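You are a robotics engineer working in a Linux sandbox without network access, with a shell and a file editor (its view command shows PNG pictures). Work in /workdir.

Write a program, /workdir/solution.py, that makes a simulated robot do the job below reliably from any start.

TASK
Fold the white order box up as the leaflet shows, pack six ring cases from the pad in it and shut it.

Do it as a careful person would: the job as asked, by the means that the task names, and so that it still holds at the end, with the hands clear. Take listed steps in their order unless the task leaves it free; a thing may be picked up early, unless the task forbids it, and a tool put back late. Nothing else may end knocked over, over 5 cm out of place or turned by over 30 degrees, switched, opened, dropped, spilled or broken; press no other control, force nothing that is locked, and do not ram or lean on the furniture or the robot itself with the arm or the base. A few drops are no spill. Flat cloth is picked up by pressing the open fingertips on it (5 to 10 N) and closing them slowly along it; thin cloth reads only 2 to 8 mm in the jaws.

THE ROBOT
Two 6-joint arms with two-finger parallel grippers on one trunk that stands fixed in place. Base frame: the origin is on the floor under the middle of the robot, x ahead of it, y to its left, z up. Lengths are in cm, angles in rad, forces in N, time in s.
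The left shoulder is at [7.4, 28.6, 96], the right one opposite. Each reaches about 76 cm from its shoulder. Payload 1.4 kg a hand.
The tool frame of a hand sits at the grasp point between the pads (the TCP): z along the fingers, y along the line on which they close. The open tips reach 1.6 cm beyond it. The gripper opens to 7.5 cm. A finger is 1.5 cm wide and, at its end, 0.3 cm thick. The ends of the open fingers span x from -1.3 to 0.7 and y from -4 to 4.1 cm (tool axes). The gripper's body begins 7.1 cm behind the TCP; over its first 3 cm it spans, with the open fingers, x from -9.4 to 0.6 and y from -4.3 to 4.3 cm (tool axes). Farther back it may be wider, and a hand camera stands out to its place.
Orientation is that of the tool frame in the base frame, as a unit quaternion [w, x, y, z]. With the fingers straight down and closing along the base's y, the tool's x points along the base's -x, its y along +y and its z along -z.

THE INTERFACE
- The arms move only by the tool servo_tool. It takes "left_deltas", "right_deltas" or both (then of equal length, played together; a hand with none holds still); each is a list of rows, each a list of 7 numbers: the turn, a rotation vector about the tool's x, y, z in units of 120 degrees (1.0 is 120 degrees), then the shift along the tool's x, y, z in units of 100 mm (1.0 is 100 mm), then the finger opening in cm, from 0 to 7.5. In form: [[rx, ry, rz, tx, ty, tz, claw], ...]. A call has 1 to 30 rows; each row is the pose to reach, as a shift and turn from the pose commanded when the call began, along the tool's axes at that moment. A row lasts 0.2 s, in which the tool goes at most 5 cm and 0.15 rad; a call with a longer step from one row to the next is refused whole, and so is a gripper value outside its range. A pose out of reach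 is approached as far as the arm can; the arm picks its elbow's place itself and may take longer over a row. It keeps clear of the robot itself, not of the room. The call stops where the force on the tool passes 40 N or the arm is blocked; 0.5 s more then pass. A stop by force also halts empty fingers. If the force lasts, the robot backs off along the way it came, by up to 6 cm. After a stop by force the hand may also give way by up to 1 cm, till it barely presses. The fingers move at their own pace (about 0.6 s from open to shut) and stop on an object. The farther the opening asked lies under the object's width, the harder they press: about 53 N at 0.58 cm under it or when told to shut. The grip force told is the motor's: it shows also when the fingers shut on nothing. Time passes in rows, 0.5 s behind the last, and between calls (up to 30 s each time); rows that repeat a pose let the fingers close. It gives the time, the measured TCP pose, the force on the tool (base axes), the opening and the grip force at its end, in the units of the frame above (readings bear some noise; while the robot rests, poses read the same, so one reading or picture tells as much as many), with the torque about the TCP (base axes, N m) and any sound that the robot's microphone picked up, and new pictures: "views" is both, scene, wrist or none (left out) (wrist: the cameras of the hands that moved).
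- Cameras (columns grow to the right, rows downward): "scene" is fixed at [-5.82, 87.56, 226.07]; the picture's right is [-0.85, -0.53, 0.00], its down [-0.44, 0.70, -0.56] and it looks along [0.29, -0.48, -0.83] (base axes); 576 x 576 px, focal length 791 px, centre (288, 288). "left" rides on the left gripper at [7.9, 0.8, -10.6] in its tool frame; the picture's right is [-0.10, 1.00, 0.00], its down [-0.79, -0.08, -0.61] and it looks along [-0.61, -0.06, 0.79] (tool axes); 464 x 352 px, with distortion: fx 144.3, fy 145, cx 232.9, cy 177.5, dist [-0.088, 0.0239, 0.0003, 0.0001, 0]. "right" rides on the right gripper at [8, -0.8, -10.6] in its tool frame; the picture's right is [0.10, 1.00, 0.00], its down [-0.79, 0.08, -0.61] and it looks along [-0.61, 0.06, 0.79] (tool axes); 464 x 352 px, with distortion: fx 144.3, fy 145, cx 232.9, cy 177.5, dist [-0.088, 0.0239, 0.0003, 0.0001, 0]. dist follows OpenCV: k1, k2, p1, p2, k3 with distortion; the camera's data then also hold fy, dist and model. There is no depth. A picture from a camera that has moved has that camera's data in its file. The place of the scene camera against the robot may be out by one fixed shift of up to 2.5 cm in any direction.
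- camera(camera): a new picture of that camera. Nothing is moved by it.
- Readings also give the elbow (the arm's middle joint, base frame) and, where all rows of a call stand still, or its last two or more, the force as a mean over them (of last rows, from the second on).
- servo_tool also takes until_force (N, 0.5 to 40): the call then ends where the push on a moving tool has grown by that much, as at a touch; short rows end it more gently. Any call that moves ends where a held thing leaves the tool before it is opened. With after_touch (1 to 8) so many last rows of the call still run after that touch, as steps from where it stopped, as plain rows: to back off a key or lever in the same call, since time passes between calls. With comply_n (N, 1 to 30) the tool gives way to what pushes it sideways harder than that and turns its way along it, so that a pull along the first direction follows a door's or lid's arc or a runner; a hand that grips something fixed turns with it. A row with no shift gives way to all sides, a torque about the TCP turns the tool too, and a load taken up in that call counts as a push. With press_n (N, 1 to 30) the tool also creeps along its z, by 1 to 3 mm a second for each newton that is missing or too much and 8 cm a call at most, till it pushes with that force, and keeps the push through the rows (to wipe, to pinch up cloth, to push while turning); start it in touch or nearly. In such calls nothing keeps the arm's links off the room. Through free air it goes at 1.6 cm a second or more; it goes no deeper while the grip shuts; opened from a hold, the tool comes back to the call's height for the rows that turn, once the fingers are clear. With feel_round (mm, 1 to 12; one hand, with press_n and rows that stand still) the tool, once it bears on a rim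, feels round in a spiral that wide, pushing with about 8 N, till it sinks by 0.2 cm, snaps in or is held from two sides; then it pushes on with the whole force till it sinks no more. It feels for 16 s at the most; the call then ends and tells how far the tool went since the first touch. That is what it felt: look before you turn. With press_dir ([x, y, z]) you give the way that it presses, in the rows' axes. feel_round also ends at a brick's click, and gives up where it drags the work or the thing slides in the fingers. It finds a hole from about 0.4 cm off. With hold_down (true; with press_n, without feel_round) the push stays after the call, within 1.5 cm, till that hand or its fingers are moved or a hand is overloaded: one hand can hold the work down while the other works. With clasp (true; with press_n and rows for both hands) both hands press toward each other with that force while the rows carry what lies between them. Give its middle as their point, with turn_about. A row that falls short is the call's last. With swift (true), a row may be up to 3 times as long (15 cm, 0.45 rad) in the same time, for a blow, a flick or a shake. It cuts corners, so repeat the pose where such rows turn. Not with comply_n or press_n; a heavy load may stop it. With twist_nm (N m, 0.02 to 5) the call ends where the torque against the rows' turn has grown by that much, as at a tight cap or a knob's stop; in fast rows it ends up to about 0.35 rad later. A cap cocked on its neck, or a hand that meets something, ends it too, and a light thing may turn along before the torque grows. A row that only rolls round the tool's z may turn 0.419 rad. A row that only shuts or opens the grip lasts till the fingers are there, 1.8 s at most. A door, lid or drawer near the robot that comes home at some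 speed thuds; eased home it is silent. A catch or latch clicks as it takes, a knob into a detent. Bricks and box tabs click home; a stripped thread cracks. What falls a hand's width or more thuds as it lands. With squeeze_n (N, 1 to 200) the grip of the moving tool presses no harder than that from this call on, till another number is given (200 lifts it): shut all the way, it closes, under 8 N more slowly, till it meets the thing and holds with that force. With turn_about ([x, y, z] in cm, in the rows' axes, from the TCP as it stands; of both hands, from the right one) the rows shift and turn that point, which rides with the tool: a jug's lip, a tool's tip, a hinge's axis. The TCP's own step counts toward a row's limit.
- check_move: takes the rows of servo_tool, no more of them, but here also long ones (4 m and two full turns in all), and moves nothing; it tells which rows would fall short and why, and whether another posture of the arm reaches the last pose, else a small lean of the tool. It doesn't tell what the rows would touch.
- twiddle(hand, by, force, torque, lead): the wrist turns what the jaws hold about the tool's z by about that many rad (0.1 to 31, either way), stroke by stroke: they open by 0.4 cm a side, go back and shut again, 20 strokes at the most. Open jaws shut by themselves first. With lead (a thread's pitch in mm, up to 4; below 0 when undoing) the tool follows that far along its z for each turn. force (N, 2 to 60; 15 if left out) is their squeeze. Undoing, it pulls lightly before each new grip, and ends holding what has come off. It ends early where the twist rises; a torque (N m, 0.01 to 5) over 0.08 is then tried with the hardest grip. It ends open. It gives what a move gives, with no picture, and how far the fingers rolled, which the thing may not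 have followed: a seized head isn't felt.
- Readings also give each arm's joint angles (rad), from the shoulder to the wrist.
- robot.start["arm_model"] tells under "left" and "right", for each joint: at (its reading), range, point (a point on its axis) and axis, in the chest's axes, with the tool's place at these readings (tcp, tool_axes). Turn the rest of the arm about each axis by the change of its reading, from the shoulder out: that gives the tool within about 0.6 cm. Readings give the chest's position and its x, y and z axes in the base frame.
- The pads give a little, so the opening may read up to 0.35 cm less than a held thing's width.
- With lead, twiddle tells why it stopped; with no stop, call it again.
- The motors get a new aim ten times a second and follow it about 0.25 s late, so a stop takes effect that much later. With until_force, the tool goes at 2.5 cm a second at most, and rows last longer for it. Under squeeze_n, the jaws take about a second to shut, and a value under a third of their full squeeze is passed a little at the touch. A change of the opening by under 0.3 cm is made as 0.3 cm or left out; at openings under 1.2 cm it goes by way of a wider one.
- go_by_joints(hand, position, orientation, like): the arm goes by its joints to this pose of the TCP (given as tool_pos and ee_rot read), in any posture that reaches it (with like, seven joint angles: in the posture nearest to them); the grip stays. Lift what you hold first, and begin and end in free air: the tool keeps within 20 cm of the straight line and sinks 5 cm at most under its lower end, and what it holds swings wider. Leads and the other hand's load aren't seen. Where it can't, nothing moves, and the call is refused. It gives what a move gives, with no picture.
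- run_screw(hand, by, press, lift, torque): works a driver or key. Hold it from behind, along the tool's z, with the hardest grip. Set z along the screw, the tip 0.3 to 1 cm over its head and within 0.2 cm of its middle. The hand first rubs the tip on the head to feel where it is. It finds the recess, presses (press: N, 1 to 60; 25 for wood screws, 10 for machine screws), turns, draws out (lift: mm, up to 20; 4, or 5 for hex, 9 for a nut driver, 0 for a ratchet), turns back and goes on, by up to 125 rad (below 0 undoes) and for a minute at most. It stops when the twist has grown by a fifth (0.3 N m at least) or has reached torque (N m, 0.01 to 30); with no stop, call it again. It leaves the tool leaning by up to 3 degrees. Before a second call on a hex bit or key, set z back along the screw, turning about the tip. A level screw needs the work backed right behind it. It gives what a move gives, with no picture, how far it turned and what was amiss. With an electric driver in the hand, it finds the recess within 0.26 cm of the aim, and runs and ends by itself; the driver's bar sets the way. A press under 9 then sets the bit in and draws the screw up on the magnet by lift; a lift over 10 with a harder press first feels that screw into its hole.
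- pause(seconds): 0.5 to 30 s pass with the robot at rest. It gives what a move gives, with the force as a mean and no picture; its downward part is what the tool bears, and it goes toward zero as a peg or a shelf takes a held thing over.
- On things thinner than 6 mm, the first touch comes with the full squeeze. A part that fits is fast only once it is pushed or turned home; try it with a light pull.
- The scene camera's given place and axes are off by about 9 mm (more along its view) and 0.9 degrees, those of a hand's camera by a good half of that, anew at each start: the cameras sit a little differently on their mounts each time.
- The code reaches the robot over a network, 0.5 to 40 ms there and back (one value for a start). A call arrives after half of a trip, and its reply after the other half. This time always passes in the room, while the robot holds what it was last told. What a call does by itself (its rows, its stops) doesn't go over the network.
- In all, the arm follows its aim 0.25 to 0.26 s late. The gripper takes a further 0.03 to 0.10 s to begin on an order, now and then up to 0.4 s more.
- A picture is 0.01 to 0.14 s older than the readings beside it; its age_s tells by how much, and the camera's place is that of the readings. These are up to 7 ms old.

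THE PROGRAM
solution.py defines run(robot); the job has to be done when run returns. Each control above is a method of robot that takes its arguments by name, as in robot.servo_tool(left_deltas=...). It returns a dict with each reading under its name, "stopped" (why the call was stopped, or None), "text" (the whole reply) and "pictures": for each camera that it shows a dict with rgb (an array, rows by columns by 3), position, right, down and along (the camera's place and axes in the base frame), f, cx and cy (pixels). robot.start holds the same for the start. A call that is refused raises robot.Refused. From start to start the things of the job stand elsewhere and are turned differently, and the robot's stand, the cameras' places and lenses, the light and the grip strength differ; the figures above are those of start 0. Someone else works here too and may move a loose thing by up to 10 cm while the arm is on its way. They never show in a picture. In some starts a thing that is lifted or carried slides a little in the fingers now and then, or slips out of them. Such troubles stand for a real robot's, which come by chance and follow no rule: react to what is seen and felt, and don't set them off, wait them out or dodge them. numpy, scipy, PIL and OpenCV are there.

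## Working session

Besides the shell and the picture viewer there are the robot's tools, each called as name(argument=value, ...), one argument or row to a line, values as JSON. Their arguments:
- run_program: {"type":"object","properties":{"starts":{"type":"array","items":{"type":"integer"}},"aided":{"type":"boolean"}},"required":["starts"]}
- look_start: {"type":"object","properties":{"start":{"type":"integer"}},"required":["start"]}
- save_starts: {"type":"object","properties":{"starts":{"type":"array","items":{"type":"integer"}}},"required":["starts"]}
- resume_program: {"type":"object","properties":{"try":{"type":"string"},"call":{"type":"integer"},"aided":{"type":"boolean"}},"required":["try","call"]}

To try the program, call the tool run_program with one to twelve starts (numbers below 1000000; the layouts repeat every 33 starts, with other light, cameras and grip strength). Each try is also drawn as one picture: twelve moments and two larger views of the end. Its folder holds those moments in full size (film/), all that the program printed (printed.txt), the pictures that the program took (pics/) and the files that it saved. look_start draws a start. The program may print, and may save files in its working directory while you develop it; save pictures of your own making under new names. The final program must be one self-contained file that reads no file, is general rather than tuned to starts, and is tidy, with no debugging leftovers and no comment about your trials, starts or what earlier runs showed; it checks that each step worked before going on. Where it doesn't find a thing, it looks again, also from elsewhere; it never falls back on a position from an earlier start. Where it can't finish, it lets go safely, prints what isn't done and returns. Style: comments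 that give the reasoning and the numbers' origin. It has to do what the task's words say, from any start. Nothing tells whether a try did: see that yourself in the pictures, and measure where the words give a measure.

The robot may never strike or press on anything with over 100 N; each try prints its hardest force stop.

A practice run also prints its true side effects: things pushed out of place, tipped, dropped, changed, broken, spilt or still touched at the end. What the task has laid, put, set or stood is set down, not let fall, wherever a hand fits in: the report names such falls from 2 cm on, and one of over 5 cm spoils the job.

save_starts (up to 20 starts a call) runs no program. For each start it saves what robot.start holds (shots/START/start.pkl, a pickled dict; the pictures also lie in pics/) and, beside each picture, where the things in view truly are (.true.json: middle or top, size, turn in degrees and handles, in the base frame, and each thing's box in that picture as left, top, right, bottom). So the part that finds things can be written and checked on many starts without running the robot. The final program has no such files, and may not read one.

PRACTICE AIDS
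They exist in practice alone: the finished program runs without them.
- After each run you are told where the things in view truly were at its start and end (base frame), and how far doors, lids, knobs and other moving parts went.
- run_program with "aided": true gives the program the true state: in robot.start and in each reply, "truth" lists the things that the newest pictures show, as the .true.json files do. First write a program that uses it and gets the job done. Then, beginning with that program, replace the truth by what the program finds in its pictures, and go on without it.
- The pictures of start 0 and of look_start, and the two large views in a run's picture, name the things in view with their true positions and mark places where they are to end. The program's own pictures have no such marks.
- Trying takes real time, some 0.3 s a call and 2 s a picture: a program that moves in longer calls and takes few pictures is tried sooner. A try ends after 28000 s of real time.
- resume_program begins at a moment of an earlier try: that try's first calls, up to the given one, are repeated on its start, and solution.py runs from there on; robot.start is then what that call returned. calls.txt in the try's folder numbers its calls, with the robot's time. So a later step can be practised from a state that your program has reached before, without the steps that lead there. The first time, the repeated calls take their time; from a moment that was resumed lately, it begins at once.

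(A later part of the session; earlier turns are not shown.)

```bash
cd /workdir && ls && wc -l src/*.py && cat mk.sh && cat exp40.py && cat lg.sh && cp -r src src_098
```

```text
__pycache__
coll.py
data.py
dev.py
exp17.py
exp18.py
exp19.py
exp20.py
exp21.py
exp22.py
exp23.py
exp24.py
exp25.py
exp26.py
exp27.py
exp28.py
exp29.py
exp30.py
exp31.py
exp32.py
exp33.py
exp34.py
exp35.py
exp40.py
exp41.py
exp42.py
exp43.py
exp44.py
lg.sh
lib.py
mk.sh
mock.py
mock2.py
old
pics
runs
sheet.py
shots
solution.py
src
src_083
src_085
src_087
src_090
src_096
start0
t20.py
t21.py
t22.py
t23.py
t3.py
t30.py
t31.py
t40.py
t41.py
t42.py
t43.py
t44.py
t45.py
t50.py
t51.py
t52.py
t53.py
t54.py
t55.py
t56.py
t57.py
t58.py
t60.py
t61.py
t62.py
t63.py
t64.py
t65.py
t66.py
t67.py
t68.py
t69.py
t70.py
t71.py
t72.py
t73.py
t74.py
t75.py
t76.py
t77.py
t78.py
t79.py
t80.py
t81.py
tmp
tools.py
vis.py
xlib.py
   327 src/a_core.py
   102 src/b_model.py
   142 src/c_vis.py
    99 src/c_wfind.py
   293 src/c_wtrack.py
   137 src/c_xsurvey.py
   215 src/d_crease.py
   181 src/f_tray.py
   139 src/g_lid.py
    61 src/h_pack.py
   384 src/j_job.py
  2080 total
#!/bin/bash
# dev build: library + dev hooks + experiment
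cat src/[a-y]_*.py dev.py $1 > solution.py; python3 -m py_compile solution.py


def run(robot):
    DEV['limit'] = 1500; DEV['trace'] = {'shut_lid': 9}
    main(Spy(robot))
#!/bin/bash
# lg.sh run start from to
grep -v resync runs/$1_start$2/log.txt | sed 's/^ *//; s/the force on the tool passed.*/FORCE/; s/; the commanded.*//; s/stopped in //; s/ (left hand)/L/; s/ (right hand)/R/; s/the held thing left the tool/SLID/; s/the arm was blocked.*/BLOCKED/; s/ !wt=90([0-9]*)//' | sed -n "$3,$4p" | cut -c1-${5:-130}
```

```bash
cd /workdir && cat src/a_core.py src/b_model.py
```

```text
"""Fold the white order box, pack six ring cases in it and shut it.

Lengths are in cm, forces in N and angles in degrees, except joint angles and rotation vectors (rad).
"""
import copy
import re
from contextlib import contextmanager
from functools import partial
from itertools import islice, product, takewhile

import cv2
import numpy as np
from scipy.ndimage import maximum_filter1d
from scipy.optimize import least_squares
from scipy.spatial.transform import Rotation

TABLE = 75.0                                    # height of the table's top
UP = np.array([0.0, 0.0, 1.0])
TIP = np.array([-0.3, 0.0, 1.6])                # middle between the fingers' ends, in tool axes
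OPEN = 7.5
# Corners of the fingers' broad ends, the gripper's body and the camera, from TIP.
BULK = np.array([[x, side * y, z] for side in (1, -1) for x, y, z in
                 ((-9.2, 2.5, -5.7), (-9.1, 4.3, -8.7), (0.9, 4.3, -8.7), (9.7, 2, -10.7))])
DOWN = np.diag([-1.0, 1.0, -1.0])               # fingers down, the camera on the robot's side


class Trouble(Exception):
    """A step that did not work and cannot be made good."""


class OutOfReach(Trouble):
    """A step that the arms cannot do where the box is."""


def need(found, what):
    """Passes on what was found; where there is nothing, `what` is out of reach."""
    if not found:
        raise OutOfReach(f'{what} is out of reach')
    return found


def sin(degrees):
    return np.sin(np.radians(degrees))


def cos(degrees):
    return np.cos(np.radians(degrees))


def unit(v):
    return np.asarray(v, float) / np.linalg.norm(v)


def turn(vector):
    return cv2.Rodrigues(np.asarray(vector, float))[0]


def turn_of(R):
    return Rotation.from_matrix(R).as_rotvec()


def yawed(degrees):
    return turn(np.radians(degrees) * UP)


def wrapped(degrees):
    return (degrees + 180) % 360 - 180


def tool_axes(along, closing):
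    """Orientation with the fingers pointing `along` and closing as nearly along `closing` as they can."""
    z = unit(along)
    y = unit(closing - z * (z @ closing))
    return np.column_stack([np.cross(y, z), y, z])


# ---------------------------------------------------------------------------------------------- arms

class Arm:
    """Closed-form model of one arm (lengths from robot.start["arm_model"]) and its calibration.

    A waypoint is an array of the six joint angles, as the motors read them, and the finger opening.
    """
    LOW = np.array([-2.583, -1.536, 0.45, -1.536, 0.035, -2.059])     # the elbow is kept off full stretch
    HIGH = np.array([3.019, 2.059, 3.054, 1.536, 3.107, 2.059])
    STIFFNESS = np.array([7500, 7500, 7500, 1000, 1000, 1000.0])      # N cm per rad, measured by pressing
    UPPER, FORE, BEND = 26.4, 25.23, 0.2402
    PARK = np.array([-0.3, 0.05, 1.7, 1.3, np.pi / 2, -0.3, OPEN])    # high up, and out of the other arm's way

    def __init__(self, name, start):
        self.name = name
        self.side = 1 if name == 'right' else -1
        self.root = np.array([6.0, -30.0 * self.side, 96.0])
        self.offsets = np.zeros(6)              # true joint angles less the readings
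        self.shift = np.zeros(3)                # true place of the arm less the nominal one
        self.mount = np.zeros(6)                # turn and shift of the camera on its mount, in tool axes
        self.read(start)
        self.sent = np.r_[self.q, min(OPEN, self.width)]      # the waypoint that the robot aims at
        self.lost = False                       # whether a stop has left that aim in doubt

    def read(self, reply):
        self.q = np.delete(reply[self.name + '_joint angles'], 2)     # the third reading is a dummy
        self.width = reply[self.name + '_gripper_width']
        self.grip = reply[self.name + '_grasp_force']
        self.force = np.array(reply[self.name + '_ft_force'])
        w, x, y, z = reply[self.name + '_ee_rot']
        self.reading = np.array(reply[self.name + '_tool_pos']), Rotation.from_quat([x, y, z, w]).as_matrix()

    def forward(self, q):
        """Nominal TCP position, tool axes and Jacobian at joint angles q."""
        azimuth = self.side * q[0]
        out = np.array([np.cos(azimuth), np.sin(azimuth), 0])
        across = np.cross(UP, out)

        def link(angle):
            return out * np.sin(angle) + UP * np.cos(angle)

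        shoulder = self.root + 2 * out
        elbow = shoulder + self.UPPER * link(q[1])
        wrist = elbow + self.FORE * link(q[1] + q[2] - self.BEND)
        stem = link(q[1] + q[2] + q[3])
        centre = wrist + 7.4 * stem
        x0 = np.cross(across, stem)
        swing = self.side * (np.pi / 2 - q[4])
        z = stem * np.cos(swing) + across * np.sin(swing)
        x = x0 * np.cos(self.side * q[5]) + np.cross(z, x0) * np.sin(self.side * q[5])
        p = centre + 4.4 * x + 16.64 * z
        axes = np.array([self.side * UP, across, across, across, self.side * x0, self.side * z])
        points = np.array([self.root, shoulder, elbow, wrist, centre, centre])
        return p, np.column_stack([x, np.cross(z, x), z]), np.c_[np.cross(axes, p - points), axes].T

    def inverse(self, p, R):
        """Nominal joint angles for a TCP pose; NaN where the pose is too far."""
        centre = p - 4.4 * R[:, 0] - 16.64 * R[:, 2] - self.root
        azimuth = np.arctan2(centre[1], centre[0])
        out = np.array([np.cos(azimuth), np.sin(azimuth), 0])
        across = np.cross(UP, out)
        z = R[:, 2]
        pitch = np.arctan2(z @ out, z[2]) % (2 * np.pi)
        stem = out * np.sin(pitch) + UP * np.cos(pitch)
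        wrist = centre - 7.4 * stem
        r, h = wrist @ out - 2, wrist[2]
        c = (r * r + h * h - self.UPPER ** 2 - self.FORE ** 2) / (2 * self.UPPER * self.FORE)
        if abs(c) > 1:
            return np.full(6, np.nan)
        fold = np.arccos(c)
        raised = np.arctan2(r, h) - np.arctan2(self.FORE * np.sin(fold), self.UPPER + self.FORE * c)
        x0 = np.cross(across, stem)
        return np.array([self.side * azimuth, raised, fold + self.BEND, pitch - raised - fold - self.BEND,
                         np.pi / 2 - self.side * np.arcsin(np.clip(z @ across, -1, 1)),
                         self.side * np.arctan2(R[:, 0] @ np.cross(z, x0), R[:, 0] @ x0)])

    def slack(self, waypoint):
        """How far (rad) a waypoint keeps off the joints' limits; below 0 it is out of reach."""
        q = waypoint[:6]
        return -1.0 if np.isnan(q).any() else min((q - self.LOW).min(), (self.HIGH - q).min())

    def facing(self, point, pitch=0.0):
        """Tool axes for an unbent wrist at this point, the fingers pitched outward from straight down."""
        return yawed(np.degrees(np.arctan2(*(point - self.root)[1::-1]))) @ turn([0, -np.radians(pitch), 0]) @ DOWN

    def tip(self, q=None):
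        """True middle between the fingers' ends, and true tool axes."""
        p, R, _ = self.forward((self.q if q is None else q[:6]) + self.offsets)
        return p + self.shift + R @ TIP, R

    def aim(self, tip, R, opening, push=None, at=None):
        """Waypoint that truly puts the fingers' ends at `tip`, pushing with the force `push` at the point `at`.

        The joints are springs, so a force is made by commanding each joint past its place by torque / stiffness.
        Its angles are NaN where the pose is too far, or where the hand would lie on the table.
        """
        p = tip - R @ TIP
        q = self.inverse(p - self.shift, R) if tip[2] + (BULK @ R[2]).min() > TABLE + 0.5 else np.full(6, np.nan)
        if push is not None and not np.isnan(q).any():
            lever = (tip if at is None else at) - p
            q = q + self.forward(q)[2].T @ np.r_[push, np.cross(lever, push)] / self.STIFFNESS
        return np.r_[q - self.offsets, opening]


class Rig:
    """The robot: plays waypoints on one arm or both and keeps the readings."""

    def __init__(self, robot):
        self.robot = robot
        self.left, self.right = self.arms = [Arm(name, robot.start) for name in ('left', 'right')]
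        self.reply = robot.start
        self.clicks = 0                         # how many the microphone has heard
        self.edge = None                        # x of the table's near edge
        self.nearest = 29.5                     # at a smaller x a hand meets the robot's trunk

    def take(self, reply):
        self.reply = reply
        self.clicks += 'click' in reply['text']
        for arm in self.arms:
            arm.read(reply)
        return reply

    @staticmethod
    def rows_between(arm, a, b):
        """Rows needed from waypoint a to b: a row may go 5 cm and 0.15 rad."""
        steps = np.linspace(a[:6], b[:6], 5)
        poses = [arm.forward(q)[:2] for q in steps]
        pace = max(max(np.linalg.norm(p1 - p0) / 4.6, np.linalg.norm(turn_of(R0.T @ R1)) / 0.14)
                   for (p0, R0), (p1, R1) in zip(poses, poses[1:]))
        return max(1, int(np.ceil(4 * pace)))

    @staticmethod
    def rows(arm, way):
        """Waypoints as the robot takes them: turns and shifts from its present aim, in the tool's axes."""
        p0, R0, _ = arm.forward(arm.sent)
        poses = [arm.forward(w) for w in way]
        return {arm.name + '_deltas': [[*(turn_of(R0.T @ R) / np.radians(120)).tolist(), *(R0.T @ (p - p0) / 10).tolist(),
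                                        float(np.clip(w[6], 0, OPEN))] for w, (p, R, _) in zip(way, poses)]}

    def clear(self, arm, way):
        """Whether an arm can take these waypoints without meeting its limits, the trunk or the other arm."""
        if min(map(arm.slack, way)) < 0.02:
            return False
        some = list(np.linspace(arm.sent, way[0], 4)[1:-1]) + [way[i] for i in np.linspace(0, len(way) - 1, 12).astype(int)]
        return 'fall short' not in self.robot.check_move(**self.rows(arm, some))['text']

    def steps(self, arm, way):
        return [w for a, b in zip([arm.sent, *way], way) for w in np.linspace(a, b, self.rows_between(arm, a, b) + 1)[1:]]

    def move(self, arm, *way):
        """Take an arm through waypoints. True if it got to the end."""
        need(min(map(arm.slack, way)) > -0.03, f'a pose of the {arm.name} hand')
        steps, slides = self.steps(arm, way), 0
        while steps:
            part, steps = steps[:30], steps[30:]
            reply = self.take(self.robot.servo_tool(**self.rows(arm, part)))
            arm.sent = part[-1]
            if reply['stopped'] or 'out of reach' in reply['text']:
                log('   STOP', why(self))
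                self.after_stop(arm)
                slides += 1
                if 'left the tool' not in str(reply['stopped']) or slides > 15:
                    return False
                # Card that slides between the fingers ends a call as if it were lost. Here it is meant to slide.
                row = int(re.search(r'stopped in row (\d+)', reply['text'])[1])
                steps = self.steps(arm, part[row - 1:] + steps)
        return True

    def after_stop(self, arm):
        """After a stop both arms aim at about where they are. The other one may have been pressing, and does so again."""
        other = self.left if arm is self.right else self.right
        aim = other.sent
        for each in self.arms:
            each.sent, each.lost = np.r_[each.q, each.sent[6]], True
        if abs(aim - other.sent).max() > 0.05:
            self.take(self.robot.servo_tool(**self.rows(other, self.steps(other, [aim]))))
            other.sent = aim

    def fly(self, arm, *way):
        """A move that ends in free air. Rows are relative, so an aim that is in doubt is set anew there."""
        self.move(arm, *way)
        if arm.lost or abs(arm.q - way[-1][:6]).max() > 0.05:
            p, R, _ = arm.forward(way[-1])
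            x, y, z, w = Rotation.from_matrix(R).as_quat()
            try:
                self.take(self.robot.go_by_joints(hand=arm.name, position=p.tolist(), orientation=[w, x, y, z],
                                                  like=np.insert(way[-1][:6], 2, 0).tolist()))
            except self.robot.Refused as refusal:
                log('   REFUSED', str(refusal)[:200])
                raise OutOfReach(f'a pose of the {arm.name} hand is out of reach') from refusal
            log('   resync', arm.name, (arm.q - way[-1][:6]).round(3), self.reply['t'])
            arm.sent, arm.lost = np.r_[way[-1][:6], arm.sent[6]], False

    def travel(self, arm, goal):
        """Go from one place in free air to another, raised where the way by the joints would sag."""
        lowest, way = min(arm.tip(arm.sent)[0][2], arm.tip(goal)[0][2]), []
        for w in np.linspace(arm.sent, goal, 2 + self.rows_between(arm, arm.sent, goal) // 4)[1:-1]:
            tip, R = arm.tip(w)
            raised = arm.aim(tip + max(0, lowest - tip[2]) * UP, R, w[6])
            way += [raised if arm.slack(raised) > 0 else w]
        self.fly(arm, *way, goal)

    def rise(self, arm):
        """Go straight up, to above the raised lid if the arm can."""
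        tip, R = arm.tip(arm.sent)
        way = [arm.aim(tip + z * UP, R, arm.sent[6]) for z in np.arange(3, TABLE + 25 - tip[2], 3)]
        way = list(takewhile(lambda w: arm.slack(w) > 0, way))
        if way:
            self.move(arm, *way)

    def park(self, *arms):
        for arm in arms:
            if abs(arm.PARK - arm.sent).max() > 0.01:
                self.rise(arm)
                self.travel(arm, arm.PARK)

    def first_clear(self, arm, ways):
        """The first of some lists of waypoints that the arm can take, or None."""
        return next((way for way in ways if self.clear(arm, way)), None)

    def view(self, arm=None):
        """A new picture from an arm's camera, or else from the scene camera."""
        for _ in range(8 if arm else 0):        # the soft arm swings on after a move, and a picture is a little old
            before = arm.q
            self.take(self.robot.pause(seconds=0.5))
            if abs(arm.q - before).max() < 0.004:
                break
        name = arm.name if arm else 'scene'
        return View(self.robot.camera(camera=name)['pictures'][name], arm)


class Rehearsal(Rig):
    """Stands in for the rig, so that a step's own checks tell whether it could be done. Nothing moves.

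    The margin, 0 to 1, narrows the joints' ranges and the table, for a place that the box will only get near.
    """

    def __init__(self, rig, margin):
        self.rig, self.edge, self.nearest, self.clicks = rig, rig.edge + margin, rig.nearest + margin, rig.clicks
        self.left, self.right = self.arms = [copy.copy(arm) for arm in rig.arms]
        for arm in self.arms:
            arm.LOW, arm.HIGH = Arm.LOW + 0.04 * margin, Arm.HIGH - 0.04 * margin

    def clear(self, arm, way):
        return min(map(arm.slack, way)) > 0.02 and self.rig.clear(getattr(self.rig, arm.name), way)

    def move(self, arm, *way):
        arm.sent, arm.q, arm.width = way[-1], way[-1][:6], way[-1][6]
        return True

    fly = travel = move


# ----------------------------------------------------------------------------------------------- box
# Box axes: origin on the table under the middle of the floor panel, Y toward the lid, z up. The left side is at -X.
# The blank's outline and creases were measured in rectified pictures of it.

CARD = 0.3
SIDE_X, EAR_Y, FRONT_Y, TOP_Y, INNER_Y, INNER_END = 10.15, 7.82, -8.16, -13.05, -13.75, -18.55
BACK_Y, LID_Y, FLAP_Y, FLAP_END, WING_X = 8.16, 12.96, 28.35, 32.35, 9.76
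SIDE_WIDTH, WING_WIDTH = 4.93, 4.14


def mirrored(points):
    return [(-x, y) for x, y in points][::-1]


def box_panels():
    """name: (parent, a point of its crease, the crease's axis, outline), all as the blank lies flat."""
    def both(points):
        return points + mirrored(points)

    table = {
        'floor': (None, (0, 0), (1, 0), both([(SIDE_X, FRONT_Y), (SIDE_X, BACK_Y)])),
        'front wall': ('floor', (0, FRONT_Y), (-1, 0), both([(10.3, TOP_Y), (10.3, FRONT_Y)])),
        'wall top': ('front wall', (0, TOP_Y), (-1, 0), both([(9.9, INNER_Y), (9.9, TOP_Y)])),
        'inner wall': ('wall top', (0, INNER_Y), (-1, 0), both(
            [(3.85, INNER_END), (3.95, -18.85), (7.2, -18.85), (7.3, INNER_END), (9.6, INNER_END), (9.9, INNER_Y)])),
        'back wall': ('floor', (0, BACK_Y), (1, 0), both([(10.2, BACK_Y), (10.2, LID_Y)])),
        'lid': ('back wall', (0, LID_Y), (1, 0), both([(WING_X, LID_Y), (WING_X, FLAP_Y)])),
        'lid flap': ('lid', (0, FLAP_Y), (1, 0), both([(9.22, FLAP_Y), (8.1, FLAP_END)])),
    }
    edge = SIDE_X + SIDE_WIDTH
    for hand, s in (('left', -1), ('right', 1)):
        mine = list if s > 0 else mirrored
        side = hand + ' side'
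        table[side] = ('floor', (s * SIDE_X, 0), (0, -s),
                       mine([(SIDE_X, -EAR_Y), (edge, -EAR_Y), (edge, EAR_Y), (SIDE_X, EAR_Y)]))
        table[hand + ' front ear'] = (side, (0, -EAR_Y), (-1, 0), mine(
            [(10.55, -14.0), (13.95, -14.0), (14.9, -12.0), (14.9, -EAR_Y), (10.55, -EAR_Y)]))
        table[hand + ' back ear'] = (side, (0, EAR_Y), (1, 0), mine(
            [(10.55, EAR_Y), (14.9, EAR_Y), (14.9, 11.4), (13.95, 13.35), (10.55, 13.35)]))
        table[hand + ' lid wing'] = ('lid', (s * WING_X, 0), (0, -s), mine(
            [(WING_X, 13.6), (11.2, 14.2), (12.2, 15.3), (13.9, 18.2), (13.9, 26.0), (WING_X, 27.6)]))
    return {name: (parent, np.array([*point, CARD / 2]), np.array([*axis, 0.0]), np.array(outline, float))
            for name, (parent, point, axis, outline) in table.items()}


PANELS = box_panels()
RIMS = {name: np.insert(np.linspace(outline, np.roll(outline, -1, 0), 8, False, axis=1).reshape(-1, 2), 2, CARD / 2, 1)
        for name, (*_, outline) in PANELS.items()}
SIDES, FRONT_EARS, BACK_EARS, WINGS = ([f'left {part}', f'right {part}']
                                       for part in ('side', 'front ear', 'back ear', 'lid wing'))
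STRIP, COVER = ['front wall', 'wall top', 'inner wall'], ['back wall', 'lid', 'lid flap']
LOCKED = dict.fromkeys(SIDES + FRONT_EARS + ['front wall'], 90) | {'wall top': 80, 'inner wall': 99}


class Box:
    """Where the box is and how far each crease is folded."""

    def __init__(self, x, y, yaw, angles=None):
        self.x, self.y, self.yaw = x, y, yaw
        self.angles = dict.fromkeys(PANELS, 0.0) | (angles or {})

    @property
    def axes(self):
        return yawed(self.yaw)

    def at(self, X, Y, z=0.0):
        """A point given in box axes, in the base frame."""
        return self.axes @ [X, Y, z] + [self.x, self.y, TABLE]

    def local(self, point):
        return (point - np.array([self.x, self.y, TABLE])) @ self.axes

    def folded(self, angles):
        """The same box with some creases at other angles."""
        return Box(self.x, self.y, self.yaw, self.angles | angles)

    def moved(self, x, y, yaw):
        """The same box in another place."""
        return Box(x, y, yaw, self.angles)

    def panel_poses(self):
        """For each panel, the turn and shift that take its flat coordinates to the base frame."""
        poses = {'floor': (self.axes, self.at(0, 0))}
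        for name, (parent, point, axis, _) in PANELS.items():
            if parent:
                R, (Rp, tp) = turn(axis * np.radians(self.angles[name])), poses[parent]
                poses[name] = Rp @ R, Rp @ (point - R @ point) + tp
        return poses

    def rim(self, names=PANELS):
        """Points round these panels, in the base frame."""
        return np.concatenate([RIMS[name] @ R.T + t for name, (R, t) in self.panel_poses().items() if name in names])


def within(outline, xy):
    """Which of the points xy lie inside a polygon."""
    x, y = np.asarray(xy)[:, :1], np.asarray(xy)[:, 1:2]
    a, b = outline, np.roll(outline, -1, 0)
    crossing = (b[:, 0] - a[:, 0]) * (y - a[:, 1]) / (b[:, 1] - a[:, 1] + 1e-12) + a[:, 0]
    return (((a[:, 1] > y) != (b[:, 1] > y)) & (x < crossing)).sum(1) % 2 == 1
```

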